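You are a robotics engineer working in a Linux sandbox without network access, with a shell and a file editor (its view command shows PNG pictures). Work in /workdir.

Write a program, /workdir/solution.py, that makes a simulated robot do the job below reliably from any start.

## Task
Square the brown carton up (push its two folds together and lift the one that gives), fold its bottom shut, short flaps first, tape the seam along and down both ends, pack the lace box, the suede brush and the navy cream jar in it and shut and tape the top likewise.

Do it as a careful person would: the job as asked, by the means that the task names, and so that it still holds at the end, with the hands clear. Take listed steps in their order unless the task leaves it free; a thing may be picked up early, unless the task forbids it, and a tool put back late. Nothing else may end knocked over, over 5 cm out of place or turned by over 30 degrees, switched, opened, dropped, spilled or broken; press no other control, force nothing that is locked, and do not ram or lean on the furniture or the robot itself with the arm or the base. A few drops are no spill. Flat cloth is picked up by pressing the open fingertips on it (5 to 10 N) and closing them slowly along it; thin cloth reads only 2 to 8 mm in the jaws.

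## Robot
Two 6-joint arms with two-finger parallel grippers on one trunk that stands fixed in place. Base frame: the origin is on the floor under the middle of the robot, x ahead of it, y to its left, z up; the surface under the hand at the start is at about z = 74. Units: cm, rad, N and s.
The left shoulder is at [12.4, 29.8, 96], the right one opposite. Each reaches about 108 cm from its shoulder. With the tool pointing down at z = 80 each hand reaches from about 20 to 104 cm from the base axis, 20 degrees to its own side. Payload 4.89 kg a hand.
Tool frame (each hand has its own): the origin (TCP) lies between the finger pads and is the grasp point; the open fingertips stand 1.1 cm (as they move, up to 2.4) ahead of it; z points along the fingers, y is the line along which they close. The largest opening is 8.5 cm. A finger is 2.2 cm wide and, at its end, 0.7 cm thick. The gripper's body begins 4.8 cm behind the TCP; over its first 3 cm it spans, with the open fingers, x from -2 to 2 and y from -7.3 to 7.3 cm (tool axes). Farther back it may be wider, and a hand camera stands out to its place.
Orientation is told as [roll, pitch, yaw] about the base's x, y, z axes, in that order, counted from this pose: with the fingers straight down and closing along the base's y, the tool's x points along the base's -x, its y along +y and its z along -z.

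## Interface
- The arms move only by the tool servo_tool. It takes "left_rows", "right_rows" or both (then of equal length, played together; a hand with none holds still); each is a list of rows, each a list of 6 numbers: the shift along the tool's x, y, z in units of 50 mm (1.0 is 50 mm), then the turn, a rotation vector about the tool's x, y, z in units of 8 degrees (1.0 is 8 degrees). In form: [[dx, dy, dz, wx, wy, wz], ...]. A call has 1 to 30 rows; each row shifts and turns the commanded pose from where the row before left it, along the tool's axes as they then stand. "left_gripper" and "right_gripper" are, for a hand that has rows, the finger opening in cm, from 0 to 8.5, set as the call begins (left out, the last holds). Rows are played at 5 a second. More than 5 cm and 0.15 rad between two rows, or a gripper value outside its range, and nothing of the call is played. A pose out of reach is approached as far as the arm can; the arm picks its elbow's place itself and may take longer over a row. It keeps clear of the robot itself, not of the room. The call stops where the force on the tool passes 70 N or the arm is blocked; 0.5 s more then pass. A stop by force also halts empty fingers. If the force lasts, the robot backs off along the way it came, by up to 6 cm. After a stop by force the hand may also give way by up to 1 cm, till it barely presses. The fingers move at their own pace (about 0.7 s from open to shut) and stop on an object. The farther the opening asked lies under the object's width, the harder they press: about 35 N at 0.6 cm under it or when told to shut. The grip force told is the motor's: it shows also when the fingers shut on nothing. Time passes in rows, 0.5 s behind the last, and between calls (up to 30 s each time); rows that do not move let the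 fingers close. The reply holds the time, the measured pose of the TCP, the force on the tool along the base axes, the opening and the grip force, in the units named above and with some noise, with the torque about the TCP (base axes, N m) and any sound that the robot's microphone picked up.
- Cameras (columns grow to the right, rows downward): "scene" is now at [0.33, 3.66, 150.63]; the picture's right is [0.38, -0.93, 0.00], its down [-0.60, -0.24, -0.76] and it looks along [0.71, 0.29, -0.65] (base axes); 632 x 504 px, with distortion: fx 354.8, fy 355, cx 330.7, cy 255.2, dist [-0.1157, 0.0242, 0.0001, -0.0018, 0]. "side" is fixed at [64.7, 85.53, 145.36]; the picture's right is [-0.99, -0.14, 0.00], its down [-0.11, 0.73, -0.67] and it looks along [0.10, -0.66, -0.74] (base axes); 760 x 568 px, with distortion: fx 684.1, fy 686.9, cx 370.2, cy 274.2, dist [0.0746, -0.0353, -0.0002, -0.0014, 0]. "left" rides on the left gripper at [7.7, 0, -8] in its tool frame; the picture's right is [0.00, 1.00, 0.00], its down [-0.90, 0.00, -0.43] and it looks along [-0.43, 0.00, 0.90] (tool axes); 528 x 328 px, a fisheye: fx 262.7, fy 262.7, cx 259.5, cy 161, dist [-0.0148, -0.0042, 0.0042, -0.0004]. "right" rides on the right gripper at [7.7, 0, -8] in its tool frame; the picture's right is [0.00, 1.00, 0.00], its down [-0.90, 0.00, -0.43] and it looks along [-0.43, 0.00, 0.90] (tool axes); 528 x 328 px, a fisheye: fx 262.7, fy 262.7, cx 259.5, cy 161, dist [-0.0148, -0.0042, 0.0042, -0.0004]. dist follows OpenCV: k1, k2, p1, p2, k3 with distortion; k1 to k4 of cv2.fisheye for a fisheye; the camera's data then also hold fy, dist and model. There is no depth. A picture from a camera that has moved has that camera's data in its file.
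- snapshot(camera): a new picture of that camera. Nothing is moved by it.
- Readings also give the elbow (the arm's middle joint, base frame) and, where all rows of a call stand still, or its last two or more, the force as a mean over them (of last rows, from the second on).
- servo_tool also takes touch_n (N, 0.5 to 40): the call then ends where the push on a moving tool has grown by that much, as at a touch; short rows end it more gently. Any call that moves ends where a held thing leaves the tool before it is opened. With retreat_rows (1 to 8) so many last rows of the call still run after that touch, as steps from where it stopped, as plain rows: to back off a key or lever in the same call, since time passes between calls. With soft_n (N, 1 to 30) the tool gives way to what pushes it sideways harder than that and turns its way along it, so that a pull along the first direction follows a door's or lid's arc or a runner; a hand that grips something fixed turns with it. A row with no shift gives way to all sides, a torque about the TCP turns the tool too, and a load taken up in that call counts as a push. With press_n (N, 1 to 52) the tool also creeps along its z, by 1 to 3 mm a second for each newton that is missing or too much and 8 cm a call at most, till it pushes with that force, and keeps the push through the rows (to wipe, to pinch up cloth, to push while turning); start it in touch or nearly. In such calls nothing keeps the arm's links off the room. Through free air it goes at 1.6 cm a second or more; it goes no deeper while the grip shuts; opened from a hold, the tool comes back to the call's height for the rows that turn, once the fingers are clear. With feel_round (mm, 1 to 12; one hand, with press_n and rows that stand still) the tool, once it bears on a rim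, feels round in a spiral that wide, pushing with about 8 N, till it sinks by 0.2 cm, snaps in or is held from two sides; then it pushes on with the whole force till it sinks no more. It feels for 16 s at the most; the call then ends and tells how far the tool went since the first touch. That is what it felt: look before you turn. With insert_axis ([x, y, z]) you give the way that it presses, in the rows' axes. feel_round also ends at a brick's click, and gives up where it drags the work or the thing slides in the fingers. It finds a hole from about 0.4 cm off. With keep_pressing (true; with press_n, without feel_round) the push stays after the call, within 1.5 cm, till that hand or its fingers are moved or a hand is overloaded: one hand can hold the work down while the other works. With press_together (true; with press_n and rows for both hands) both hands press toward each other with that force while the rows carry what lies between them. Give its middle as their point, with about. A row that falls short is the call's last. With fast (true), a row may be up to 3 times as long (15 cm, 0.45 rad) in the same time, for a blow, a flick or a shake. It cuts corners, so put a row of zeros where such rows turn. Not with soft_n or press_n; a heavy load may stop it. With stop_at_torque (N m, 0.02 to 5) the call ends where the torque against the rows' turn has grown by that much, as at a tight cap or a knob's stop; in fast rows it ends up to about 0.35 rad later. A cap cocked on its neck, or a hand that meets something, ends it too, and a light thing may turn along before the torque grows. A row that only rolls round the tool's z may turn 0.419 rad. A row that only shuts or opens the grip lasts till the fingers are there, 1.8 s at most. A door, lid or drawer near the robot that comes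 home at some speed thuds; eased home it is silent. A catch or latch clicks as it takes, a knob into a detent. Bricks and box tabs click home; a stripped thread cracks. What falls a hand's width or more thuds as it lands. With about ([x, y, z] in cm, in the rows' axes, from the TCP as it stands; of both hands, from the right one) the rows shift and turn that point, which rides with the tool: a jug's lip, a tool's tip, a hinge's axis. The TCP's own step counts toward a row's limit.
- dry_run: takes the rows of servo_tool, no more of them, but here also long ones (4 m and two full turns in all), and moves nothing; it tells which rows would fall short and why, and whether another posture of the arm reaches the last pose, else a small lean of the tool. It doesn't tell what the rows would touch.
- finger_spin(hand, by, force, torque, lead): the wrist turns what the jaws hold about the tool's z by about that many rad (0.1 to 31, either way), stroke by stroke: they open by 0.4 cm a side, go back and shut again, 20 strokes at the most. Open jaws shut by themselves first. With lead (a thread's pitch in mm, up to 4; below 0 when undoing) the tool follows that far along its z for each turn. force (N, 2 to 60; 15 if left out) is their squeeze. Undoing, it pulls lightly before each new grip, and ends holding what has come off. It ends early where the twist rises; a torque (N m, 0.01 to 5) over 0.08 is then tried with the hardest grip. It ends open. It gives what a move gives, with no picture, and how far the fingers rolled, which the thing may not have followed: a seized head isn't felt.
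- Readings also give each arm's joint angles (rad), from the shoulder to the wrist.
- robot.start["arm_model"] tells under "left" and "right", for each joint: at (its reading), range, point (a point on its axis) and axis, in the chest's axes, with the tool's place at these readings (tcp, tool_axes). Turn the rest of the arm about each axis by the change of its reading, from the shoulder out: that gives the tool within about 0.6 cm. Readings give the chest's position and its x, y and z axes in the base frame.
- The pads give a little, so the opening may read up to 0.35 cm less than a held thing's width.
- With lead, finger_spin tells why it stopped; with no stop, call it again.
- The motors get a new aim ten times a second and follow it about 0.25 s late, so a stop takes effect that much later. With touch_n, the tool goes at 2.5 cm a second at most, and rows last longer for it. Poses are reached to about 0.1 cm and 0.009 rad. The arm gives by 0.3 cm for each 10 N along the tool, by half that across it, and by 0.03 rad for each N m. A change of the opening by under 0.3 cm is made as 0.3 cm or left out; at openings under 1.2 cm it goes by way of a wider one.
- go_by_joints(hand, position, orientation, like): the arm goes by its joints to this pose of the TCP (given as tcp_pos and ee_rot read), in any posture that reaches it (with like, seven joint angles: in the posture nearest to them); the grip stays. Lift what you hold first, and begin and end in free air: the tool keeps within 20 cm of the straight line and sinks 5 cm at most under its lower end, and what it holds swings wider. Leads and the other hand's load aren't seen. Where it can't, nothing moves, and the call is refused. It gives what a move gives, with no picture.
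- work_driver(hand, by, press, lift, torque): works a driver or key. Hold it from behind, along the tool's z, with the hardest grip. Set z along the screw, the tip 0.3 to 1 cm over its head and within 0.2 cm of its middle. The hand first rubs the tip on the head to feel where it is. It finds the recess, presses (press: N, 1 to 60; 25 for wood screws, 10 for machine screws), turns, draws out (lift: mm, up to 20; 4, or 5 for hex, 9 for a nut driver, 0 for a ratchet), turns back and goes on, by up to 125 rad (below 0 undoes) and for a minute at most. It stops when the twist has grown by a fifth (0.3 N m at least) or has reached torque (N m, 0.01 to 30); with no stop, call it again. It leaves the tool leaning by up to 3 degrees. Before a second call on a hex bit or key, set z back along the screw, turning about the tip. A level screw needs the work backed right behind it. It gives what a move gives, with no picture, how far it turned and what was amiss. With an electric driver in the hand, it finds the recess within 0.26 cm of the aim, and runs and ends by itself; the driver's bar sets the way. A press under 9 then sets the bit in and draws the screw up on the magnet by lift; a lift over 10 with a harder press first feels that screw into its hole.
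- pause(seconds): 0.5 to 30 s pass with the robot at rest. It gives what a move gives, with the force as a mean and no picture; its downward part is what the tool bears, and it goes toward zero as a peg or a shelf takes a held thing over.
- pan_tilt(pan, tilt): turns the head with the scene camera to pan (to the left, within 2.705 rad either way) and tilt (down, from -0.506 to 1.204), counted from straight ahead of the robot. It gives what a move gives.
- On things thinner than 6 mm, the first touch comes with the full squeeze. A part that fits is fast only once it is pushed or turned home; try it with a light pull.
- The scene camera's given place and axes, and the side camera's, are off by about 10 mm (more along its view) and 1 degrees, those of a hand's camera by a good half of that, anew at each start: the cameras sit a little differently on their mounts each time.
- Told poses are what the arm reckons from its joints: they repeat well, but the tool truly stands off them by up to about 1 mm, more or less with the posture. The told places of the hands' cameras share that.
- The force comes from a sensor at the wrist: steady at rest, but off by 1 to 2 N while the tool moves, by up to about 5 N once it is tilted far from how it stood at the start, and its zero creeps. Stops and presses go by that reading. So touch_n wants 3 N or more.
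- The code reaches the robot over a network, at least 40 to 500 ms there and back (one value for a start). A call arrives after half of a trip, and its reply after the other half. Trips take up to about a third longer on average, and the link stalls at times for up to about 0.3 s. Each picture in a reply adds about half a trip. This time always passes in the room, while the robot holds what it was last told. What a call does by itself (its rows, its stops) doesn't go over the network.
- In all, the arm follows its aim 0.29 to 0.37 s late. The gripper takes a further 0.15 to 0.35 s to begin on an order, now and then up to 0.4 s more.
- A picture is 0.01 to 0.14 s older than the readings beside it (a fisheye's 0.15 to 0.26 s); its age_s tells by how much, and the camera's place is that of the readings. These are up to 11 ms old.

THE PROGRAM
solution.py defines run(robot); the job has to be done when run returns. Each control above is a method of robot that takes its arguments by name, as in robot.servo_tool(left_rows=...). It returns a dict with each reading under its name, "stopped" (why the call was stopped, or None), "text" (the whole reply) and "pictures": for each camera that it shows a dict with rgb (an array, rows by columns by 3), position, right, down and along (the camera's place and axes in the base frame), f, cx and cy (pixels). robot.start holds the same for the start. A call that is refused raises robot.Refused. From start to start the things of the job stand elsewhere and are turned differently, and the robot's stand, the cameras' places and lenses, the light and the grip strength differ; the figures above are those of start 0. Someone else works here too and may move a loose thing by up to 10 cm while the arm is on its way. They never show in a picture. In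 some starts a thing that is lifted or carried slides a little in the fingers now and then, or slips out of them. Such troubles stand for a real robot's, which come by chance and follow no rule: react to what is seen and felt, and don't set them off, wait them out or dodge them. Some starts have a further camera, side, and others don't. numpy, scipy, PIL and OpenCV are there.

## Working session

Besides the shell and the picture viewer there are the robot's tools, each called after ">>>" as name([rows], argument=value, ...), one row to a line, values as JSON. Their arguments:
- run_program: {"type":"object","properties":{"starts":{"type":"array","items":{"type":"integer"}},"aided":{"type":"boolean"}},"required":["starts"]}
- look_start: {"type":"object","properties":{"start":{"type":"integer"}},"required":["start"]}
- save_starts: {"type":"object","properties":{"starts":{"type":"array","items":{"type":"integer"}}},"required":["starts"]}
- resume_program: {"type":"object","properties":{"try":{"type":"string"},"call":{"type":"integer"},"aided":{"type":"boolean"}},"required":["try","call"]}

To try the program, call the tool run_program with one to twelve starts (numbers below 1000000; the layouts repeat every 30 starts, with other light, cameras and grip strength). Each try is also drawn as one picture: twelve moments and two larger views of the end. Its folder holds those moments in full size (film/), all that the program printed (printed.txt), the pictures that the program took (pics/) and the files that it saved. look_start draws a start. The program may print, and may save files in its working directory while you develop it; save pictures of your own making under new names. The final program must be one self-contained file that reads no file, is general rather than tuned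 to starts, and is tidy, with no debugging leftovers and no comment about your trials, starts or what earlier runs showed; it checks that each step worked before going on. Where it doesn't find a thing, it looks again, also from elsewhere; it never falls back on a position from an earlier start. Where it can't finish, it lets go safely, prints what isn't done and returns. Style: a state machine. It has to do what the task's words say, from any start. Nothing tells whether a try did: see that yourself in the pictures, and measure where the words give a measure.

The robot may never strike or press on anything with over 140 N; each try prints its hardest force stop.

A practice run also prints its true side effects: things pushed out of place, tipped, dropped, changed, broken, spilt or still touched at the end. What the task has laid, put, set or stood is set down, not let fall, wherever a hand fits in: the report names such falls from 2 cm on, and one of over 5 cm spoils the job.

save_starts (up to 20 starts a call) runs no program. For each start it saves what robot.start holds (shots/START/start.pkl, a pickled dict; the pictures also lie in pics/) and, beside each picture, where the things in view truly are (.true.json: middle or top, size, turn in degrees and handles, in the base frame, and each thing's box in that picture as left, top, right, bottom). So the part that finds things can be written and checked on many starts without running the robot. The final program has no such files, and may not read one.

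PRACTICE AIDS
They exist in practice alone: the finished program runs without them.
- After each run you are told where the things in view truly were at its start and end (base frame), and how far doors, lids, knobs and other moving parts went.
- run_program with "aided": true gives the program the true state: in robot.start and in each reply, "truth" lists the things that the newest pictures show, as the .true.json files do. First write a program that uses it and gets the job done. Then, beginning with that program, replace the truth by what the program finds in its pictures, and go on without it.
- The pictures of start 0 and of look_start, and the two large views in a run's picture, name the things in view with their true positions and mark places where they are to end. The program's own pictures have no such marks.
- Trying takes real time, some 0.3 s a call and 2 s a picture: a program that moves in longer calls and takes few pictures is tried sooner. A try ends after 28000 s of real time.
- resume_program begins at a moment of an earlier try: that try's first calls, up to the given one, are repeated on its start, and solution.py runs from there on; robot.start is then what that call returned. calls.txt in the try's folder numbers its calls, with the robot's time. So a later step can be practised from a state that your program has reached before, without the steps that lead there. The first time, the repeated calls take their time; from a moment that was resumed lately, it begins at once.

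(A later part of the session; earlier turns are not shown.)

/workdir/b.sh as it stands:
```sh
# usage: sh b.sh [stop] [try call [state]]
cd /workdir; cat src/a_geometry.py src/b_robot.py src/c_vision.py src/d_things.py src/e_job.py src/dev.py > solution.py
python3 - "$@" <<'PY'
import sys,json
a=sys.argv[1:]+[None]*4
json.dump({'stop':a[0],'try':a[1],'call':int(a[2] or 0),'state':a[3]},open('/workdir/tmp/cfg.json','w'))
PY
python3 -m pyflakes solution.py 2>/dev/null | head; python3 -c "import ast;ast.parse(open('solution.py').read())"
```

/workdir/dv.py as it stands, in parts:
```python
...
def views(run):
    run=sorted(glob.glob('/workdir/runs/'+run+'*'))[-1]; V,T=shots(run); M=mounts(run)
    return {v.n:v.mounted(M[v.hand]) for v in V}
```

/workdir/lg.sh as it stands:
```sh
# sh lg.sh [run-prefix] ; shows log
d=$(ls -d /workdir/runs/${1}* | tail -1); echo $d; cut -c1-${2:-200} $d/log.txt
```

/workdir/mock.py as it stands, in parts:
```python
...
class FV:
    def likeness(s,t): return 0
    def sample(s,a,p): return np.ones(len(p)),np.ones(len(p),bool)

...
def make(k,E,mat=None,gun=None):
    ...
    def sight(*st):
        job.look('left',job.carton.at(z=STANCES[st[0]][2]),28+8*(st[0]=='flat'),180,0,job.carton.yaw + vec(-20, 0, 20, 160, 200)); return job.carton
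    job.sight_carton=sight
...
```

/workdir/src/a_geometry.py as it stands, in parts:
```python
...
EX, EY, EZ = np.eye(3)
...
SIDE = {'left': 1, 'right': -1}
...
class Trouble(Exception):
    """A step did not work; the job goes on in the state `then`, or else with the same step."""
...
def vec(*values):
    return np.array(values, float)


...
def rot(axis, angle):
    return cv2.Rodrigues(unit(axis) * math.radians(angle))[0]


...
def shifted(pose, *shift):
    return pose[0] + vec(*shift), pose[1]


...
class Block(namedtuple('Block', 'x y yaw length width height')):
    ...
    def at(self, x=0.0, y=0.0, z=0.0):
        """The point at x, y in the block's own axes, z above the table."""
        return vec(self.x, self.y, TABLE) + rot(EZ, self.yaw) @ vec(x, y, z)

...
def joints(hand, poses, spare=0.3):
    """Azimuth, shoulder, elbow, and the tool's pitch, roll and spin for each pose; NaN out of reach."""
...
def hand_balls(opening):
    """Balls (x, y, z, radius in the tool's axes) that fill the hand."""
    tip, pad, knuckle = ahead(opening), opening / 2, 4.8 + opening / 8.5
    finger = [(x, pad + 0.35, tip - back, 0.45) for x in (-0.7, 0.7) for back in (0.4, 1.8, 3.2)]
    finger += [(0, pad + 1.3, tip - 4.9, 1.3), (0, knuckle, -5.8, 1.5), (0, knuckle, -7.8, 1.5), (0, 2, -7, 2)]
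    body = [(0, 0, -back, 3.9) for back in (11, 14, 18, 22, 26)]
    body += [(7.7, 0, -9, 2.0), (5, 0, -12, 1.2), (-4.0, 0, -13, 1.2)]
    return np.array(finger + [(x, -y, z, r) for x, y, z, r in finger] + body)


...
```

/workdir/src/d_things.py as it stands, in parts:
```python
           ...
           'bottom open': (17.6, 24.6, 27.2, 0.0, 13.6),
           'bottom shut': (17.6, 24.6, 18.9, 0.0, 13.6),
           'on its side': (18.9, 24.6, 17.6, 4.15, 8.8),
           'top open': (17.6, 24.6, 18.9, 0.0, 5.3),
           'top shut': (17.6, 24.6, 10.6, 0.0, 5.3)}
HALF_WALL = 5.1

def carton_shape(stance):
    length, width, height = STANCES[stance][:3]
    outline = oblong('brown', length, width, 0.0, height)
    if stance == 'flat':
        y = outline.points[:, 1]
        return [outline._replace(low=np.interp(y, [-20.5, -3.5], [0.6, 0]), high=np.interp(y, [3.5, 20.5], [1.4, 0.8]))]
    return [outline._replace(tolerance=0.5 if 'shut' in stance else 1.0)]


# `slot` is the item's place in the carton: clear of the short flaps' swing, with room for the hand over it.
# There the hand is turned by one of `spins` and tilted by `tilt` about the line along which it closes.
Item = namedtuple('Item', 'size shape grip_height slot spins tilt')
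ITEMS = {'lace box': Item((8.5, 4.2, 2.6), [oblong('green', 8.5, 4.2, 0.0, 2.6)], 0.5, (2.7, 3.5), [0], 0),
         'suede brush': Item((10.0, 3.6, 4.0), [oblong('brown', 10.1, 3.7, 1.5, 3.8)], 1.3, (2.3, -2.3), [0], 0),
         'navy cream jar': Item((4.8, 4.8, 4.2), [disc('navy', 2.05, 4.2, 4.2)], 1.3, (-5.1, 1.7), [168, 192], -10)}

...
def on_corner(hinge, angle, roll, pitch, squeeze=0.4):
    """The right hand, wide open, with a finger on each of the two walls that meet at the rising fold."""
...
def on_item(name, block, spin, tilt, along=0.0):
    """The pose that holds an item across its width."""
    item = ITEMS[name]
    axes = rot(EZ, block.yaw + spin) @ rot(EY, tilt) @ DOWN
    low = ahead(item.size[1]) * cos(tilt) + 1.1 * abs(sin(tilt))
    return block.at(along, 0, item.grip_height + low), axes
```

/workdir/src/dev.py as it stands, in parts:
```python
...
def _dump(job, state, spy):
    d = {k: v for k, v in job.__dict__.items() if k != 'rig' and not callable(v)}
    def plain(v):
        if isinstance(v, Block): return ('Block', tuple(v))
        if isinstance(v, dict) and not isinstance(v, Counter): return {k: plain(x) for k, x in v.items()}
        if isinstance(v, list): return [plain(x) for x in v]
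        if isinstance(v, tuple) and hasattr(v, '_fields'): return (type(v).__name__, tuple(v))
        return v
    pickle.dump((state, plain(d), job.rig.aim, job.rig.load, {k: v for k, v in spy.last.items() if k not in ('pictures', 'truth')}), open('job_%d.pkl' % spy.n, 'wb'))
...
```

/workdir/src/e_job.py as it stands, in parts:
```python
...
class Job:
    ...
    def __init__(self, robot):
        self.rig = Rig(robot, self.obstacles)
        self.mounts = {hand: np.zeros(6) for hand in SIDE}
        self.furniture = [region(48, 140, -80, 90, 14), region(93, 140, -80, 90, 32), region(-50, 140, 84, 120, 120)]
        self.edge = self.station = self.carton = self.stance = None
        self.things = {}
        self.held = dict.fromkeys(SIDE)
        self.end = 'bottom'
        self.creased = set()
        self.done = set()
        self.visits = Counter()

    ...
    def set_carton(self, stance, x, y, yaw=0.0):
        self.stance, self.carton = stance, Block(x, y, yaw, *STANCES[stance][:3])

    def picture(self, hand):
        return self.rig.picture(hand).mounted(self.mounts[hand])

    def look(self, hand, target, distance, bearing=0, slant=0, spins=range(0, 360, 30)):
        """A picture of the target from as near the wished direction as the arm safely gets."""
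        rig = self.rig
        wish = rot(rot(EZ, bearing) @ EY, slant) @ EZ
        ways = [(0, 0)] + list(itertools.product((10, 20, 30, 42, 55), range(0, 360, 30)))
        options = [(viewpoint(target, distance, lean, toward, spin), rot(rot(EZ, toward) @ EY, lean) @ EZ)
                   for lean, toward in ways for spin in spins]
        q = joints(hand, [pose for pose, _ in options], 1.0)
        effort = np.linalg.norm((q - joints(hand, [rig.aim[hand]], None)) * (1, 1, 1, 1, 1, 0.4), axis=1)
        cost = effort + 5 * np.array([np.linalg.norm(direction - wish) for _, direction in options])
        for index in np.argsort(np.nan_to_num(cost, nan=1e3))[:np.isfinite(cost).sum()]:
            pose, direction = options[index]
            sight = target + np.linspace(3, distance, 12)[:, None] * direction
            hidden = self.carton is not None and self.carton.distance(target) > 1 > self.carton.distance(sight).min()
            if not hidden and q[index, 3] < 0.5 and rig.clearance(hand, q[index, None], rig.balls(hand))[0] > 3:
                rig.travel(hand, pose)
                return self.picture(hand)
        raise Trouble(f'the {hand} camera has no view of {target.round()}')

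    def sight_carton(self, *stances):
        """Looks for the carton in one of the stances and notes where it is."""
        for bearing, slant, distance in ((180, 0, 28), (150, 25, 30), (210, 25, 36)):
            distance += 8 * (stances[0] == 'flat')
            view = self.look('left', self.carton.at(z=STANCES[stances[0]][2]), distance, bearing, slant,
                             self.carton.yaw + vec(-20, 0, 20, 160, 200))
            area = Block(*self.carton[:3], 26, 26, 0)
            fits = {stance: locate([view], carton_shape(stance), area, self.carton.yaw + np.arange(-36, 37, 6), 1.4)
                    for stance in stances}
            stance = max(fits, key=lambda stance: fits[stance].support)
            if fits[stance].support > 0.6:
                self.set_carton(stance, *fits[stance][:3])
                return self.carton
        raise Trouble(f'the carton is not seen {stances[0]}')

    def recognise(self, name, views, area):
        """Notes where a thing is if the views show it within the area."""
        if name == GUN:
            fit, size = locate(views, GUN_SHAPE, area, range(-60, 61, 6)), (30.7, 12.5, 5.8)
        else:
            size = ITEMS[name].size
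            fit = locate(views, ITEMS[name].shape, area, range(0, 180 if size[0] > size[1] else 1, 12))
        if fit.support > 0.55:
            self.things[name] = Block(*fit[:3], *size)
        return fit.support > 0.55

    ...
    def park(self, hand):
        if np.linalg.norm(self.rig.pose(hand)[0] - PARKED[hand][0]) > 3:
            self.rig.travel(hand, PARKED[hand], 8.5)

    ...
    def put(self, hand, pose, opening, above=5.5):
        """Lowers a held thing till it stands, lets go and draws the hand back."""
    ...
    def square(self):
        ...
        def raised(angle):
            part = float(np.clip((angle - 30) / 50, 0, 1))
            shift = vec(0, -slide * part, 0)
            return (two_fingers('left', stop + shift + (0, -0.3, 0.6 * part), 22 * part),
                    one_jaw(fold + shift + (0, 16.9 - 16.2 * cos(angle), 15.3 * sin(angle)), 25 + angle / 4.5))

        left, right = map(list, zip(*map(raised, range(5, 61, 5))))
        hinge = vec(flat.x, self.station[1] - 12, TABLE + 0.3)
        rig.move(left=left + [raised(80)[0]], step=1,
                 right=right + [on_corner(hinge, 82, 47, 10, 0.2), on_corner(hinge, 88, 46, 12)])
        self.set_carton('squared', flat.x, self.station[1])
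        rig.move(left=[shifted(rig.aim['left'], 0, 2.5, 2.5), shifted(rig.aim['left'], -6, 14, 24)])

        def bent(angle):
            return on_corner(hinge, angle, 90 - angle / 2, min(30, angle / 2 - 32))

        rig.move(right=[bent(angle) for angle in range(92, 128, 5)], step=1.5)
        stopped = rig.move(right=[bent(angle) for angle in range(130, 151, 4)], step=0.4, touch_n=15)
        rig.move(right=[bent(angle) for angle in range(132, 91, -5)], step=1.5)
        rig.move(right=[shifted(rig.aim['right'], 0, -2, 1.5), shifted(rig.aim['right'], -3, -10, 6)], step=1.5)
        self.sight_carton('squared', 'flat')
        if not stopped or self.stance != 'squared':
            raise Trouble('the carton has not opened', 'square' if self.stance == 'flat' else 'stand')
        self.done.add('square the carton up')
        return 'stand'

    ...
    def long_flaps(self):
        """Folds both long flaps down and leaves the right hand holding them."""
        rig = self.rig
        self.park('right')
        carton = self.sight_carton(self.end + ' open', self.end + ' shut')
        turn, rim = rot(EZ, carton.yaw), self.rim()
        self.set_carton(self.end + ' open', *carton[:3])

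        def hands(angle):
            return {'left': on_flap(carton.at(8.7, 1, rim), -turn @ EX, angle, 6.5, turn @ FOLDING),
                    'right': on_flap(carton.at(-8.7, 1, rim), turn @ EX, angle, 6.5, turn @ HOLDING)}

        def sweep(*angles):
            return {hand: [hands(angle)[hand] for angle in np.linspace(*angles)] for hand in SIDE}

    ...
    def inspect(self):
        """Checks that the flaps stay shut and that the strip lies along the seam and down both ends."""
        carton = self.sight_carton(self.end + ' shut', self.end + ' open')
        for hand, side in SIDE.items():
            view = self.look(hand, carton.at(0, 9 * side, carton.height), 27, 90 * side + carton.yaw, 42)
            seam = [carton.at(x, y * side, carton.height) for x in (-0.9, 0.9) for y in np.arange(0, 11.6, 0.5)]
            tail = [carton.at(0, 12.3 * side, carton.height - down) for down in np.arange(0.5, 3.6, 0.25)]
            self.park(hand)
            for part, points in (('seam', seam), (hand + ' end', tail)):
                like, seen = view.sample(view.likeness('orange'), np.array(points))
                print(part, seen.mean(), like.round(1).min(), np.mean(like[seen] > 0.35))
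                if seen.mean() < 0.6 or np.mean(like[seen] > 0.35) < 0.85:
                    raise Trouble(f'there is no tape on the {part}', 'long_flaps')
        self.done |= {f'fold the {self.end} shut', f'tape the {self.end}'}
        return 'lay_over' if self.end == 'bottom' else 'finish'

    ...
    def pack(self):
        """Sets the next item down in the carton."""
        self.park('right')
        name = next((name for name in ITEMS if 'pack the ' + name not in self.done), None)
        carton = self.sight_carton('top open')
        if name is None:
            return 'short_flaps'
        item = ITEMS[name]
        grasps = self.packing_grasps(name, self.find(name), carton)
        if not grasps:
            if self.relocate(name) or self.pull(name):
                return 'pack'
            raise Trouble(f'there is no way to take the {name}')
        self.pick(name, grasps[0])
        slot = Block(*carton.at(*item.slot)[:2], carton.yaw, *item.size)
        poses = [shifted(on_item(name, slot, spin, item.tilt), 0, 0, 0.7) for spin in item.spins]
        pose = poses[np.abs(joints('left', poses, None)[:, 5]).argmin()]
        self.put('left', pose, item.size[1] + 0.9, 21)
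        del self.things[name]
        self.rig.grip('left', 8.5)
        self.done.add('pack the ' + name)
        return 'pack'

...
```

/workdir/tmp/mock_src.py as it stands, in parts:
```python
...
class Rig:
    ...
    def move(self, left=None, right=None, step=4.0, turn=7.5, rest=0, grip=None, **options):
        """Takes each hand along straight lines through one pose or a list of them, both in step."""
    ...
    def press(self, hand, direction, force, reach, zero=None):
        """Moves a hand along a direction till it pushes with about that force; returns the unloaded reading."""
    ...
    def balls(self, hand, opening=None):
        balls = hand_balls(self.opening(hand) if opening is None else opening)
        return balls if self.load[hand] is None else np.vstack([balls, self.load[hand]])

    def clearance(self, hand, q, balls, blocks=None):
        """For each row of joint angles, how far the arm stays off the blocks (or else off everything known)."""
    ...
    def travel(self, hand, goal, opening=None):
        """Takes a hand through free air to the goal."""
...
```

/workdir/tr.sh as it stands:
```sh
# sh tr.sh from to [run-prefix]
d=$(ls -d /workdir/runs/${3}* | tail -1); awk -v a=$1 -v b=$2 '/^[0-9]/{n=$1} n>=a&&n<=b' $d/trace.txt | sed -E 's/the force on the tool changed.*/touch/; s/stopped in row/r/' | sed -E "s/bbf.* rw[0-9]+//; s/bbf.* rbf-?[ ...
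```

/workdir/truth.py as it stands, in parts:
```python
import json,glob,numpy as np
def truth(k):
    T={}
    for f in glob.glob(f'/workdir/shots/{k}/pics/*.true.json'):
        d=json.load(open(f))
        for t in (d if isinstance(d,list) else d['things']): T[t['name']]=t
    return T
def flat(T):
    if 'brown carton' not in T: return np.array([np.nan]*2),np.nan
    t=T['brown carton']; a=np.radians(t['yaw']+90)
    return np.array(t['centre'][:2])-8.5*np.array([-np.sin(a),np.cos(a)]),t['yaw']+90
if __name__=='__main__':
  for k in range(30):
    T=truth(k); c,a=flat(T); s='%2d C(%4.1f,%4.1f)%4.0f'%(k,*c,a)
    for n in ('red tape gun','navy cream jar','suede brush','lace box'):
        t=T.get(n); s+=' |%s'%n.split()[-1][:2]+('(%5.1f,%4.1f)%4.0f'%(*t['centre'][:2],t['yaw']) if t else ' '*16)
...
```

View /workdir/tmp/m1.png

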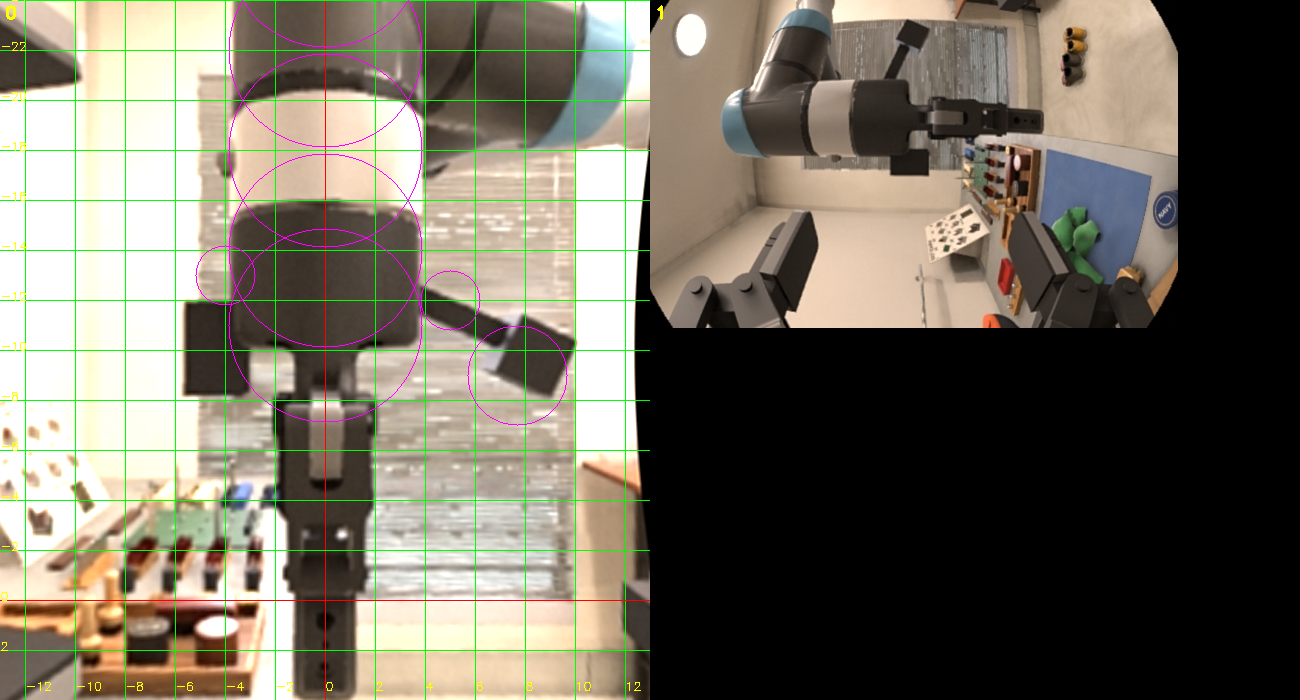

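```bash
cd /workdir && python3 - <<'E'
import re
def sub(f,a,b):
    s=open(f).read(); assert s.count(a)==1,(f,a,s.count(a)); open(f,'w').write(s.replace(a,b))
sub('src/a_geometry.py',"[(7.7, 0, -9, 2.0), (5, 0, -12, 1.2), (-4.0, 0, -13, 1.2)]","[(8.1, 0, -9.6, 1.9), (5, 0, -12, 1.2), (-4.0, 0, -9.7, 1.7), (-4.0, 0, -11.2, 1.7)]")
D='src/d_things.py'
sub(D,"""           'bottom shut':""","""           'bottom half shut': (17.6, 24.6, 27.2, 0.0, 13.6),
           'bottom shut':""")
sub(D,"""           'top shut':""","""           'top half shut': (17.6, 24.6, 18.9, 0.0, 5.3),
           'top shut':""")
sub(D,"""    return [outline._replace(tolerance=0.5 if 'shut' in stance else 1.0)]""","""    if 'half shut' in stance:  # only the long flaps stand up
        return [outline._replace(high=height - FLAP * np.abs(outline.normals[:, 1]), tolerance=0.8)]
    return [outline._replace(tolerance=0.5 if 'shut' in stance else 1.0)]""")
sub(D,"HALF_WALL = 5.1","HALF_WALL, FLAP = 5.1, 8.5")
sub(D,"""turned by one of `spins`""","""turned by `spin`""")
sub(D,"slot spins tilt","slot spin tilt")
sub(D,"(2.7, 3.5), [0], 0)","(2.2, 4.2), 0, 0)")
sub(D,"(2.3, -2.3), [0], 0)","(2.2, -1.55), 0, 0)")
sub(D,"(-5.1, 1.7), [168, 192], -10)","(-5.1, 2.3), 162, -22)")
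J='src/e_job.py'
sub(J,"""        poses = [shifted(on_item(name, slot, spin, item.tilt), 0, 0, 0.7) for spin in item.spins]
        pose = poses[np.abs(joints('left', poses, None)[:, 5]).argmin()]
        self.put('left', pose, item.size[1] + 0.9, 21)""","""        self.put('left', shifted(on_item(name, slot, item.spin, item.tilt), 0, 0, 0.6), item.size[1] + 0.9, 21)""")
sub(J,"""self.sight_carton(self.end + ' open', self.end + ' shut')
        turn, rim = rot(EZ, carton.yaw), self.rim()
        self.set_carton(self.end + ' open', *carton[:3])""","""self.sight_carton(self.end + ' half shut', self.end + ' shut')
        turn, rim = rot(EZ, carton.yaw), self.rim()
        self.set_carton(self.end + ' half shut', *carton[:3])""")
sub(J,"""                rig.travel(hand, pose)
                return self.picture(hand)""","""                rig.travel(hand, pose, 8.5)
                return self.picture(hand)""")
sub(J,"rig.clearance(hand, q[index, None], rig.balls(hand))[0] > 3","rig.clearance(hand, q[index, None], hand_balls(8.5))[0] > 3")
sub(J,"""                self.set_carton(stance, *fits[stance][:3])
                return self.carton""","""                self.set_carton(stance, *fits[stance][:3])
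                self.view = view
                return self.carton""")
sub(J,"self.edge = self.station = self.carton = self.stance = None","self.edge = self.station = self.carton = self.stance = self.view = None")
a=open(J).read()
i=a.index("        for hand, side in SIDE.items():\n            view = self.look(hand, carton.at(0, 9"); j=a.index("        self.done |= {f'fold the {self.end} shut'")
a=a[:i]+"""        views = [self.view]
        for hand, side in SIDE.items():
            views.append(self.look(hand, carton.at(0, 9 * side, carton.height), 27, 90 * side + carton.yaw, 42))
            self.park(hand)
        parts = [('seam', views, [carton.at(x, y, carton.height) for x in (-0.9, 0.9) for y in np.arange(-11.5, 11.6, 0.5)])]
        parts += [(hand + ' end', [view], [carton.at(0, 12.3 * side, carton.height - down) for down in np.arange(0.5, 3.6, 0.25)])
                  for (hand, side), view in zip(SIDE.items(), views[1:])]
        for part, sights, points in parts:
            taped = np.max([np.prod(view.sample(view.likeness('orange'), np.array(points)), axis=0) for view in sights], axis=0)
            if np.mean(taped > 0.35) < 0.85:
                raise Trouble(f'there is no tape on the {part}', 'long_flaps')
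"""+a[j:]
open(J,'w').write(a)
sub(J,"(0, -0.3, 0.6 * part), 22 * part)","(0, -0.3, 0.6 * part), 34 * part)")
a=open(J).read()
i=a.index("        rig.move(left=left + [raised(80)[0]], step=1,"); j=a.index("        rig.move(right=[bent(angle) for angle in range(132, 91, -5)]")
a=a[:i]+"""
        def bent(angle, deeper=0.0):
            return shifted(on_corner(hinge, angle, 90 - angle / 2, min(30, angle / 2 - 32)), 0, 0, -deeper)

        rig.move(left=left + [raised(80)[0]], step=1,
                 right=right + [on_corner(hinge, 82, 47, 10, 0.2), *map(bent, (88, 94, 100, 105))], rest=3)
        self.set_carton('squared', flat.x, self.station[1])
        rig.press('right', -EZ, 16, 2.5, zero)
        deeper = (bent(105)[0] - rig.aim['right'][0])[2]
        rig.move(left=[shifted(rig.aim['left'], 0, 3, 1.5), shifted(rig.aim['left'], -6, 16, 20)])
        rig.move(right=[bent(angle, deeper * (127 - angle) / 22) for angle in (110, 115, 120, 124)], step=1.5)
        stopped = rig.move(right=[bent(angle) for angle in range(127, 151, 4)], step=0.4, touch_n=15)
"""+a[j:]
open(J,'w').write(a)
sub('src/dev.py',"if k != 'rig' and not callable(v)","if k not in ('rig', 'view') and not callable(v)")
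sub('mock.py',"job.carton.yaw + vec(-20, 0, 20, 160, 200)); return","job.carton.yaw + vec(-20, 0, 20, 160, 200)); job.view=FV(); return")
E
time python3 mock.py 0,1,2,7 2>&1 | cut -c1-220
```

```text
0 E 58.7 st [69.2 32. ] ali ali rel(jar)[85.2 14.   0. ][1s] rel(box)-[0s] pul(box)[90.  20.6 95. ][0s] squ sta sho lon tap ins lay set pac pac pac pac sho lon tap ins fin calls 229 rows 2498 10s
      tape gun left bottom square:987 -0.7
      tape gun left bottom square:989 -0.7
      tape gun left bottom square:1006 -0.6
      carton right bottom square:1013 -2.4
      carton right bottom square:1014 -1.7
      carton left bottom short_flaps:1100 -3.5
      carton right bottom short_flaps:1100 -4.2
      carton left bottom short_flaps:1102 -2.9
      carton right bottom short_flaps:1102 -3.5
      carton left bottom long_flaps:1130 -0.6
      carton left bottom long_flaps:1131 -0.8
      carton right bottom long_flaps:1131 -3.6
      carton left top pack:1260>put:962 -9.7
      carton left top pack:1260>put:965>grip:235 -9.7
      carton left top pack:1260>put:967 -7.9
      carton left top short_flaps:1100 -3.5
      carton right top short_flaps:1100 -4.2
      carton left top short_flaps:1102 -2.9
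      carton right top short_flaps:1102 -3.5
      carton left top long_flaps:1130 -0.6
      carton left top long_flaps:1131 -0.8
      carton right top long_flaps:1131 -3.6
1 E 63.7 st [74.2 27.7] ali ali rel(jar)[70.7 -2.   0. ][1s] rel(box)-[0s] pul(box)[91.6  6.3 54. ][0s] rel(box)[88.7 10.  90. ][1s] squ sta sho lon tap ins lay set pac pac pac pac sho lon tap ins fin calls 241 rows 2567
      carton right bottom square:1013 -2.4
      carton right bottom square:1014 -1.7
      carton left bottom short_flaps:1100 -3.5
      carton right bottom short_flaps:1100 -4.2
      carton left bottom short_flaps:1102 -2.9
      carton right bottom short_flaps:1102 -3.5
      carton left bottom long_flaps:1130 -0.6
      carton left bottom long_flaps:1131 -0.8
      carton right bottom long_flaps:1131 -3.6
      carton left top pack:1260>put:962 -9.7
      carton left top pack:1260>put:965>grip:235 -9.7
      carton left top pack:1260>put:967 -7.9
      carton left top short_flaps:1100 -3.5
      carton right top short_flaps:1100 -4.2
      carton left top short_flaps:1102 -2.9
      carton right top short_flaps:1102 -3.5
      carton left top long_flaps:1130 -0.6
      carton left top long_flaps:1131 -0.8
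      carton right top long_flaps:1131 -3.6
2 E 63.7 st [74.2 27.7] ali ali rel(jar)[70.7 -2.   0. ][1s] rel(brush)[82.7  0.   0. ][0s] rel(box)-[0s] pul(box)[ 90.9   4.9 -88. ][0s] rel(box)[88.7 10.  90. ][1s] squ sta sho lon tap ins lay set pac pac pac pac sho l
      carton right bottom square:1013 -2.4
      carton right bottom square:1014 -1.7
      carton left bottom short_flaps:1100 -3.5
      carton right bottom short_flaps:1100 -4.2
      carton left bottom short_flaps:1102 -2.9
      carton right bottom short_flaps:1102 -3.5
      carton left bottom long_flaps:1130 -0.6
      carton left bottom long_flaps:1131 -0.8
      carton right bottom long_flaps:1131 -3.6
      furn5 left bottom tape:1222>put_back:972>put:961>travel:316 3.6
      carton left top pack:1260>put:962 -9.7
      carton left top pack:1260>put:965>grip:235 -9.7
      carton left top pack:1260>put:967 -7.9
      carton left top short_flaps:1100 -3.5
      carton right top short_flaps:1100 -4.2
      carton left top short_flaps:1102 -2.9
      carton right top short_flaps:1102 -3.5
      carton left top long_flaps:1130 -0.6
      carton left top long_flaps:1131 -0.8
      carton right top long_flaps:1131 -3.6
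7 E 68.7 st [79.2 22.4] ali ali rel(jar)[98.2 24.   0. ][2s] rel(brush)[75.7 -6.  60. ][1s] rel(box)-[0s] pul(box)[  95.5    7.7 -177. ][0s] rel(box)[93.7 38.  90. ][2s] squ sta sho lon tap ins lay set pac pac pac pac sh
      carton right bottom square:1013 -2.4
      carton right bottom square:1014 -1.7
      carton left bottom short_flaps:1100 -3.5
      carton right bottom short_flaps:1100 -4.2
      carton left bottom short_flaps:1102 -2.9
      carton right bottom short_flaps:1102 -3.5
      carton left bottom long_flaps:1130 -0.6
      carton left bottom long_flaps:1131 -0.8
      carton right bottom long_flaps:1131 -3.6
      carton left top pack:1260>put:962 -9.7
      carton left top pack:1260>put:965>grip:235 -9.7
      carton left top pack:1260>put:967 -7.9
      carton left top short_flaps:1100 -3.5
      carton right top short_flaps:1100 -4.2
      carton left top short_flaps:1102 -2.9
      carton right top short_flaps:1102 -3.5
      carton left top long_flaps:1130 -0.6
      carton left top long_flaps:1131 -0.8
      carton right top long_flaps:1131 -3.6
real	0m45.949s
user	0m44.909s
sys	0m1.060s
```

```bash
cd /workdir && sh b.sh
```

```text
(no output)
```

>>> run_program(starts=[1,7], aided=true)

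```text
start 1: the program ran to its end; ended at 197 s after 74 calls; force stops 0; side effects: none; picture: runs/031_start1/film.png
truly, at the start (base frame, cm): brown carton middle [82.3, 36.0, 74.2], turned -90.0 degrees; lace box middle [98.7, -0.7, 75.4], turned 54.0 degrees; brown carton inside top [77.9, 36.0, 82.8], turned -90.0 degrees; suede brush middle [83.8, 0.2, 76.0], turned -24.0 degrees; navy cream jar middle [72.3, 1.3, 76.1], turned -90.0 degrees; brown carton right bottom flap middle [73.3, 15.5, 74.5], turned to -0.0 degrees (shut 90.0, open 0.0); brown carton back bottom flap middle [72.9, 19.0, 75.2], turned to 0.0 degrees (shut 90.0, open 0.0); brown carton left bottom flap middle [73.3, 39.5, 74.9], turned to 0.0 degrees (shut 90.0, open 0.0); polishing cloth middle [86.1, -20.9, 76.1], its own corners [[80.2, -13.9, 74.2], [78.0, -23.5, 74.2], [93.2, -21.1, 74.2], [91.5, -9.6, 74.3]], 30% lying open; brown carton front bottom flap middle [72.9, 36.0, 74.2], turned to 0.0 degrees (shut 90.0, open 0.0)
truly, at the end (base frame, cm): brown carton middle [69.0, 35.5, 74.2], turned -90.0 degrees; lace box middle [70.8, -5.9, 75.4], turned 60.0 degrees; brown carton inside top [64.5, 35.6, 82.8], turned -90.0 degrees; suede brush middle [83.8, 0.2, 76.0], turned -24.0 degrees; navy cream jar middle [90.3, 8.1, 76.1], turned -45.0 degrees; shiny stud middle [115.3, -8.7, 90.8], turned -90.0 degrees; polishing cloth middle [86.1, -20.9, 76.1], its own corners [[80.2, -13.9, 74.2], [78.0, -23.5, 74.2], [93.2, -21.1, 74.2], [91.5, -9.6, 74.3]], 30% lying open; football boot middle [113.3, -19.0, 82.0], turned -90.0 degrees; shiny stud middle [110.4, -20.2, 90.8], turned -90.0 degrees; brown carton right top flap middle [77.9, 15.0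, 74.5], turned to -0.0 degrees (shut 90.0, open 0.0); brown carton back top flap middle [78.3, 18.5, 75.2], turned to 0.0 degrees (shut 90.0, open 0.0); shiny stud middle [115.9, -26.2, 90.8], turned -90.0 degrees; worn stud middle [126.8, -14.1, 74.9], turned 180.0 degrees; brown carton right wall middle [68.9, 15.0, 74.5], turned to 2.0 degrees (shut 90.0, open 0.0); leaflet middle [115.7, 27.5, 87.3], turned -90.0 degrees; brown carton back wall middle [68.9, 18.5, 75.2], turned to 178.0 degrees (shut 90.0, open 0.0)
truly, parts that move: brown carton right bottom flap turns from 90 (shut) to 0 (open) degrees: -0 at the start, -0 to -0 on the way, 0 at the end; brown carton back bottom flap turns from 90 (shut) to 0 (open) degrees: 0 at the start, 0 to 0 on the way, 0 at the end; brown carton left bottom flap turns from 90 (shut) to 0 (open) degrees: 0 at the start, 0 to 0 on the way, 0 at the end; brown carton front bottom flap turns from 90 (shut) to 0 (open) degrees: 0 at the start, 0 to 0.2 on the way, 0.2 at the end; brown carton back wall turns from 90 (shut) to 0 (open) degrees: 178 at the start, 178 to 178 on the way, 178 at the end; brown carton back top flap turns from 90 (shut) to 0 (open) degrees: 0 at the start, 0 to 0 on the way, 0 at the end; brown carton left wall turns from 90 (shut) to 0 (open) degrees: 2 at the start, 2 to 2 on the way, 2 at the end; brown carton front top flap turns from 90 (shut) to 0 (open) degrees: 0 at the start, 0 to 0 on the way, 0 at the end

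start 7: the program ran to its end; ended at 207 s after 91 calls; force stops 0; side effects: none; picture: runs/031_start7/film.png
truly, at the start (base frame, cm): brown carton middle [84.6, 35.2, 74.2], turned -93.0 degrees; lace box middle [104.8, 4.1, 75.3], turned -177.0 degrees; brown carton inside top [80.2, 35.4, 82.8], turned -93.0 degrees; suede brush middle [88.3, 0.3, 76.0], turned 3.0 degrees; navy cream jar middle [77.2, 3.2, 76.1], turned -24.0 degrees; brown carton left bottom flap middle [75.8, 39.2, 74.9], turned to 0.0 degrees (shut 90.0, open 0.0); brown carton front bottom flap middle [75.3, 35.7, 74.2], turned to 0.0 degrees (shut 90.0, open 0.0); brown carton left wall middle [84.8, 38.7, 74.9], turned to 2.0 degrees (shut 90.0, open 0.0); brown carton right bottom flap middle [74.5, 15.2, 74.5], turned to -0.0 degrees (shut 90.0, open 0.0); brown carton back bottom flap middle [74.3, 18.8, 75.2], turned to 0.0 degrees (shut 90.0, open 0.0); brown carton back wall middle [83.6, 18.2, 75.2], turned to 178.0 degrees (shut 90.0, open 0.0); brown carton left top flap middle [93.8, 38.2, 74.9], turned to 0.0 degrees (shut 90.0, open 0.0)
truly, at the end (base frame, cm): brown carton middle [73.6, 36.0, 74.2], turned -90.0 degrees; lace box middle [114.2, 2.5, 75.3], turned -177.0 degrees; brown carton inside top [69.1, 36.0, 82.8], turned -90.0 degrees; suede brush middle [75.8, -6.1, 76.1], turned 30.0 degrees; navy cream jar middle [98.4, 26.0, 76.1], turned 51.0 degrees; shiny stud middle [120.3, -8.7, 90.8], turned -90.0 degrees; brown carton back top flap middle [83.0, 19.1, 75.2], turned to 0.0 degrees (shut 90.0, open 0.0); leaflet middle [120.9, 30.6, 87.3], turned -98.0 degrees; football boot middle [118.3, -19.0, 82.0], turned -90.0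 degrees; shiny stud middle [115.4, -20.2, 90.8], turned -90.0 degrees; polishing cloth middle [91.1, -20.9, 76.1], its own corners [[85.2, -13.9, 74.2], [83.0, -23.6, 74.2], [98.2, -21.1, 74.2], [96.5, -9.6, 74.3]], 30% lying open; brown carton back wall middle [73.6, 19.0, 75.2], turned to 178.0 degrees (shut 90.0, open 0.0); brown carton front top flap middle [82.9, 36.0, 74.2], turned to 0.0 degrees (shut 90.0, open 0.0); worn stud middle [131.8, -14.1, 74.9], turned 180.0 degrees; shiny stud middle [120.9, -26.2, 90.8], turned -90.0 degrees; brown carton left top flap middle [82.5, 39.6, 74.9], turned to 0.0 degrees (shut 90.0, open 0.0)
truly, parts that move: brown carton left bottom flap turns from 90 (shut) to 0 (open) degrees: 0 at the start, 0 to 0 on the way, 0 at the end; brown carton front bottom flap turns from 90 (shut) to 0 (open) degrees: 0 at the start, 0 to 0.2 on the way, 0.2 at the end; brown carton left wall turns from 90 (shut) to 0 (open) degrees: 2 at the start, 2 to 2 on the way, 2 at the end; brown carton right bottom flap turns from 90 (shut) to 0 (open) degrees: -0 at the start, -0 to -0 on the way, 0 at the end; brown carton back bottom flap turns from 90 (shut) to 0 (open) degrees: 0 at the start, 0 to 0 on the way, 0 at the end; brown carton back wall turns from 90 (shut) to 0 (open) degrees: 178 at the start, 178 to 178 on the way, 178 at the end; brown carton left top flap turns from 90 (shut) to 0 (open) degrees: 0 at the start, 0 to 0 on the way, 0 at the end; brown carton back top flap turns from 90 (shut) to 0 (open) degrees: 0 at the start, 0 to 0 on the way, 0 at the end
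```

```bash
cd /workdir && sh lg.sh 031_start1 120; sh lg.sh 031_start7 120; sh tr.sh 58 74 031_start1 200;  sh tr.sh 74 91 031_start7 200
```

```text
/workdir/runs/031_start1
[0 t0 cpu0] survey None  
[18 t47 cpu8] align flat (82.3,27.3,0.1) bbf0 btf0 bw178 fbf0 ftf0 lbf0 ltf0 lw2 rbf-0
[37 t97 cpu9] align flat (68.2,27.0,0.0) bbf0 btf0 bw178 fbf0 ftf0 lbf0 ltf0 lw2 rbf0
[39 t99 cpu10] gather flat (69.0,27.0,-0.1) bbf0 btf0 bw178 fbf0 ftf0 lbf0 ltf0 lw2 rbf0
[52 t131 cpu11] gather flat (69.0,27.0,-0.1) bbf0 btf0 bw178 fbf0 ftf0 lbf0 ltf0 lw2 rbf0 rtf-0 rw2
gather: the lace box meets something on its way down
The lace box has slipped out of the fingers.
[64 t165 cpu14] gather flat (69.0,27.0,-0.1) bbf0 btf0 bw178 fbf0 ftf0 lbf0 ltf0 lw2 rbf0 rtf-0 rw2
gather: the lace box is no longer where it was
[69 t182 cpu16] gather flat (69.0,27.0,-0.1) bbf0 btf0 bw178 fbf0 ftf0 lbf0 ltf0 lw2 rbf0 rtf-0 rw2
gather: the lace box is no longer where it was
Not done: square the carton up, fold the bottom shut, tape the bottom, pack the lace box, pack the suede brush, pack the
[74 t197] end bbf0 btf0 bw178 fbf0 ftf0 lbf0 ltf0 lw2 rbf0 rtf-0 rw2
/workdir/runs/031_start7
[0 t0 cpu0] survey None  
[18 t48 cpu8] align flat (84.1,26.6,-3.0) bbf0 btf0 bw178 fbf0 ftf0 lbf0 ltf0 lw2 rbf-0
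[35 t95 cpu8] align flat (73.3,27.5,0.0) bbf0 btf0 bw178 fbf0 ftf0 lbf0 ltf0 lw2 rbf0
[37 t101 cpu9] gather flat (73.7,27.4,0.5) bbf0 btf0 bw178 fbf0 ftf0 lbf0 ltf0 lw2 rbf0
[50 t135 cpu11] gather flat (73.7,27.4,0.5) bbf0 btf0 bw178 fbf0 ftf0 lbf0 ltf0 lw2 rbf0 rtf-0 rw2
[63 t163 cpu13] gather flat (73.7,27.4,0.5) bbf0 btf0 bw178 fbf0 ftf0 lbf0 ltf0 lw2 rbf0 rtf-0 rw2
gather: the left hand does not find the surface that it should press on
[81 t196 cpu14] gather flat (73.7,27.4,0.5) bbf0 btf0 bw178 fbf0 ftf0 lbf0 ltf0 lw2 rbf0 rtf-0 rw2
gather: there is no way to move the lace box
[87 t203 cpu15] gather flat (73.7,27.4,0.5) bbf0 btf0 bw178 fbf0 ftf0 lbf0 ltf0 lw2 rbf0 rtf-0 rw2
gather: there is no way to move the lace box
Not done: square the carton up, fold the bottom shut, tape the bottom, pack the lace box, pack the suede brush, pack the
[91 t207] end bbf0 btf0 bw178 fbf0 ftf0 lbf0 ltf0 lw2 rbf0 rtf-0 rw2
58 t150 gather:926>relocate:892>pick:942 15 R(98.7,-0.9,76.9) F(0.0,0.0,-0.2) o5.6 
59 t151 relocate:892>pick:944>grip:235 1 R(98.7,-0.9,77.0) F(-0.2,0.1,0.2) o4.1 
60 t153 gather:926>relocate:892>pick:950 4 R(98.7,-0.9,82.4) F(-0.4,-0.1,-0.9) o4.1 
61 t161 relocate:893>put:961>T 30 R(69.0,-3.7,87.0) F(-0.3,0.4,-0.7) o4.1 
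62 t162 relocate:893>put:961>T 4 R(70.7,-6.0,82.3) F(-0.2,0.1,-0.6) o4.1 
63 t164 gather:926>relocate:893>put:962 14 R(70.7,-6.0,79.9) F(-0.1,0.2,0.0) o3.2 STOP r 6 (right hand): the held thing left the tool; the comma stopped in row 6 (right hand): the held thing left the 
64 t165 gather:926>relocate:893>put:967 2 R(70.7,-6.0,82.4) F(-0.3,-0.1,-1.1) o3.2 
## gather: the lace box meets something on its way down
## The lace box has slipped out of the fingers.
## [64 t165 cpu14] gather flat (69.0,27.0,-0.1) 
65 t172 close_look:755>look:713>T 24 L(91.4,0.4,90.7) F(-1.1,0.3,3.1) o8.5 
66  PIC left  box(70.8,-5.9,75.4)60/0 inside(64.5,35.6,82.8)-90/ brush(83.8,0.2,76.0)-24/0 jar(90.3,8.1,76.1)-45/0
67 t180 pick:937>park:770>T 24 L(45.9,51.9,106.0) F(0.7,0.2,-0.1) o8.5 
68 t182 relocate:892>pick:939>T 10 R(96.6,-3.7,83.0) F(-0.2,0.1,-0.2) o5.6 
69 pick:940> PIC right  box(70.8,-5.9,75.4)60/0 inside(64.5,35.6,82.8)-90/ brush(83.8,0.2,76.0)-24/0 jar(90.3,8.1,76.1)-45/0
## gather: the lace box is no longer where it was
## [69 t182 cpu16] gather flat (69.0,27.0,-0.1) 
70 t188 close_look:755>look:713>T 20 L(94.2,6.5,89.6) F(-0.4,-1.1,3.0) o8.5 
71  PIC left  box(70.8,-5.9,75.4)60/0 inside(64.5,35.6,82.8)-90/ brush(83.8,0.2,76.0)-24/0 jar(90.3,8.1,76.1)-45/0
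72 t195 pick:937>park:770>T 20 L(45.9,52.0,105.8) F(0.4,0.4,0.9) o8.5 
73 t197 relocate:892>pick:939>T 2 R(96.6,-3.6,83.0) F(-0.3,-0.1,-0.4) o5.6 
74 pick:940> PIC right  box(70.8,-5.9,75.4)60/0 inside(64.5,35.6,82.8)-90/ brush(83.8,0.2,76.0)-24/0 jar(90.3,8.1,76.1)-45/0
## gather: the lace box is no longer where it was
## Not done: square the carton up, fold the bottom shut, tape the bottom, pack the lace box, pack the suede brush, pack the navy cream jar, fold the top shut, tape the top
## [74 t197] end 
74 t184 gather:926>pull:912>press:252 4 L(104.1,4.1,78.8) F(-0.5,-1.2,0.2) o0.0 
75 t186 gather:926>pull:912>press:252 4 L(104.2,4.1,78.7) F(-0.3,-1.3,0.4) o0.0 
76 t187 gather:926>pull:912>press:252 4 L(104.1,4.1,78.5) F(-0.2,-0.9,-0.4) o0.0 
77 t189 gather:926>pull:912>press:252 4 L(104.2,4.1,78.3) F(-0.5,-1.7,0.6) o0.0 
78 t191 gather:926>pull:912>press:252 4 L(104.2,4.1,78.2) F(-0.9,-1.6,0.2) o0.0 
79 t193 gather:926>pull:912>press:252 4 L(104.2,4.1,78.0) F(-0.4,-1.6,0.0) o0.0 
80 t194 gather:926>pull:912>press:252 4 L(104.1,4.1,77.8) F(-1.3,-1.4,0.4) o0.0 
## gather: the left hand does not find the surface that it should press on
81 t196 recover:1283 2 L(104.2,4.1,80.8) F(-0.6,-1.9,0.2) o0.0 
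## [81 t196 cpu14] gather flat (73.7,27.4,0.5) 
82 t198 close_look:755>look:713>T 4 L(99.3,8.8,90.8) F(-0.3,-0.8,0.0) o8.5 
83  PIC left  box(114.2,2.5,75.3)-177/0 inside(69.1,36.0,82.8)-90/ brush(75.8,-6.1,76.1)30/0 jar(98.4,26.0,76.1)51/0
84 t200 close_look:755>look:713>T 5 L(104.2,8.3,87.2) F(-1.2,-1.0,-0.7) o8.5 
85  PIC left  box(114.2,2.5,75.3)-177/0 inside(69.1,36.0,82.8)-90/ brush(75.8,-6.1,76.1)30/0 jar(98.4,26.0,76.1)51/0
86 t203 close_look:755>look:713>T 2 L(104.1,8.4,87.1) F(-0.9,-1.8,-0.8) o8.5 
87  PIC left  box(114.2,2.5,75.3)-177/0 inside(69.1,36.0,82.8)-90/ brush(75.8,-6.1,76.1)30/0 jar(98.4,26.0,76.1)51/0
## gather: there is no way to move the lace box
## [87 t203 cpu15] gather flat (73.7,27.4,0.5) 
88 t205 close_look:755>look:713>T 2 L(104.1,8.4,87.1) F(-0.3,-2.3,-0.7) o8.5 
89  PIC left  box(114.2,2.5,75.3)-177/0 inside(69.1,36.0,82.8)-90/ brush(75.8,-6.1,76.1)30/0 jar(98.4,26.0,76.1)51/0
90 t207 close_look:755>look:713>T 2 L(104.0,8.4,87.2) F(-0.4,-2.1,-0.7) o8.5 
91  PIC left  box(114.2,2.5,75.3)-177/0 inside(69.1,36.0,82.8)-90/ brush(75.8,-6.1,76.1)30/0 jar(98.4,26.0,76.1)51/0
## gather: there is no way to move the lace box
## Not done: square the carton up, fold the bottom shut, tape the bottom, pack the lace box, pack the suede brush, pack the navy cream jar, fold the top shut, tape the top
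## [91 t207] end 
```

```bash
cd /workdir && sed -i 's/        return fit.support > 0.55$/        return bool(fit.support > 0.55)/' src/e_job.py && sh b.sh "" 029_start2 239
```

```text
(no output)
```

>>> resume_program(try="029_start2", call=239, aided=true)

```text
start 2: the program ran to its end; ended at 898 s after 139 calls; force stops 0; side effects: none; picture: runs/032_start2/film.png
truly, at the start (base frame, cm): brown carton middle [85.6, 36.5, 74.2], turned -98.0 degrees; lace box middle [97.9, -2.3, 75.4], turned -88.0 degrees; brown carton inside top [81.2, 37.1, 82.8], turned -98.0 degrees; suede brush middle [87.3, -2.8, 76.1], turned 102.0 degrees; navy cream jar middle [75.1, 4.9, 76.1], turned -8.0 degrees; brown carton left bottom flap middle [77.2, 41.2, 74.9], turned to 0.0 degrees (shut 90.0, open 0.0); brown carton front bottom flap middle [76.3, 37.8, 74.2], turned to 0.0 degrees (shut 90.0, open 0.0); polishing cloth middle [86.1, -20.9, 76.1], its own corners [[80.2, -13.9, 74.2], [78.0, -23.5, 74.2], [93.2, -21.1, 74.2], [91.5, -9.6, 74.3]], 30% lying open; brown carton back bottom flap middle [74.0, 20.9, 75.2], turned to 0.0 degrees (shut 90.0, open 0.0); brown carton right bottom flap middle [73.9, 17.4, 74.5], turned to -0.0 degrees (shut 90.0, open 0.0)
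truly, at the end (base frame, cm): brown carton middle [82.9, 26.6, 79.2], turned -90.0 degrees; lace box middle [76.5, 31.0, 76.0], turned -1.0 degrees; brown carton inside top [74.3, 26.6, 74.8], turned -90.0 degrees; suede brush middle [76.8, 25.0, 76.4], turned -180.0 degrees; navy cream jar middle [69.7, 28.6, 76.7], turned -160.0 degrees; brown carton left top flap middle [74.3, 34.4, 83.9], turned to 90.0 degrees (shut 90.0, open 0.0); brown carton back top flap middle [69.9, 26.5, 84.3], turned to 90.2 degrees (shut 90.0, open 0.0); brown carton left wall middle [74.3, 38.7, 79.2], turned to 89.4 degrees (shut 90.0, open 0.0); brown carton back wall middle [65.6, 26.5, 79.2], turned to 90.6 degrees (shut 90.0, open 0.0)
truly, parts that move: brown carton left bottom flap turns from 90 (shut) to 0 (open) degrees: 0 at the start, 0 to 159.8 on the way, 89.7 at the end; brown carton front bottom flap turns from 90 (shut) to 0 (open) degrees: 0 at the start, -1.5 to 90.3 on the way, 90 at the end; brown carton back bottom flap turns from 90 (shut) to 0 (open) degrees: 0 at the start, -1.4 to 90.3 on the way, 90 at the end; brown carton right bottom flap turns from 90 (shut) to 0 (open) degrees: -0 at the start, -0 to 161.1 on the way, 89.7 at the end; brown carton back wall turns from 90 (shut) to 0 (open) degrees: 178 at the start, 45 to 178 on the way, 90.6 at the end; brown carton back top flap turns from 90 (shut) to 0 (open) degrees: 0 at the start, 0 to 90.3 on the way, 90.2 at the end; brown carton left wall turns from 90 (shut) to 0 (open) degrees: 2 at the start, 2 to 135 on the way, 89.4 at the end; brown carton front top flap turns from 90 (shut) to 0 (open) degrees: 0 at the start, -1.6 to 90.3 on the way, 90.2 at the end
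```

```bash
cd /workdir; sh lg.sh 032_start2 150
```

```text
/workdir/runs/032_start2
[239 t551 cpu1] pack top open (74.2,27.7,0.0) 
[255 t596 cpu2] pack top open (74.3,28.0,-0.4) bbf90 btf1 bw91 fbf90 ftf1 lbf90 ltf0 lw89 rbf90 rtf-0 rw89
[270 t639 cpu3] pack top open (74.6,27.7,-0.3) bbf90 btf1 bw91 fbf90 ftf1 lbf90 ltf0 lw89 rbf90 rtf-0 rw89
[286 t685 cpu4] pack top open (74.6,27.7,-0.4) bbf90 btf1 bw91 fbf90 ftf1 lbf90 ltf0 lw89 rbf90 rtf-0 rw89
[288 t687 cpu4] short_flaps top open (74.5,27.6,-0.4) bbf90 btf1 bw91 fbf90 ftf1 lbf90 ltf0 lw89 rbf90 rtf-0 rw89
[295 t711 cpu5] long_flaps top open (74.5,27.6,-0.4) bbf90 btf1 bw91 fbf90 ftf1 lbf90 ltf85 lw89 rbf90 rtf86 rw89
[313 t757 cpu6] tape top shut (74.6,27.6,-0.5) bbf90 btf82 bw91 fbf90 ftf90 lbf90 ltf90 lw89 rbf90 rtf90 rw89
[369 t875 cpu8] inspect top shut (74.2,26.8,0.1) -0 bbf90 btf90 bw91 fbf90 ftf90 lbf90 ltf90 lw89 rbf90 rtf90 rw89
[378 t898 cpu9] finish top shut (74.3,26.4,-0.2) -0 bbf90 btf90 bw91 fbf90 ftf90 lbf90 ltf90 lw89 rbf90 rtf90 rw89
All done.
[378 t898] end -0 bbf90 btf90 bw91 fbf90 ftf90 lbf90 ltf90 lw89 rbf90 rtf90 rw89
```

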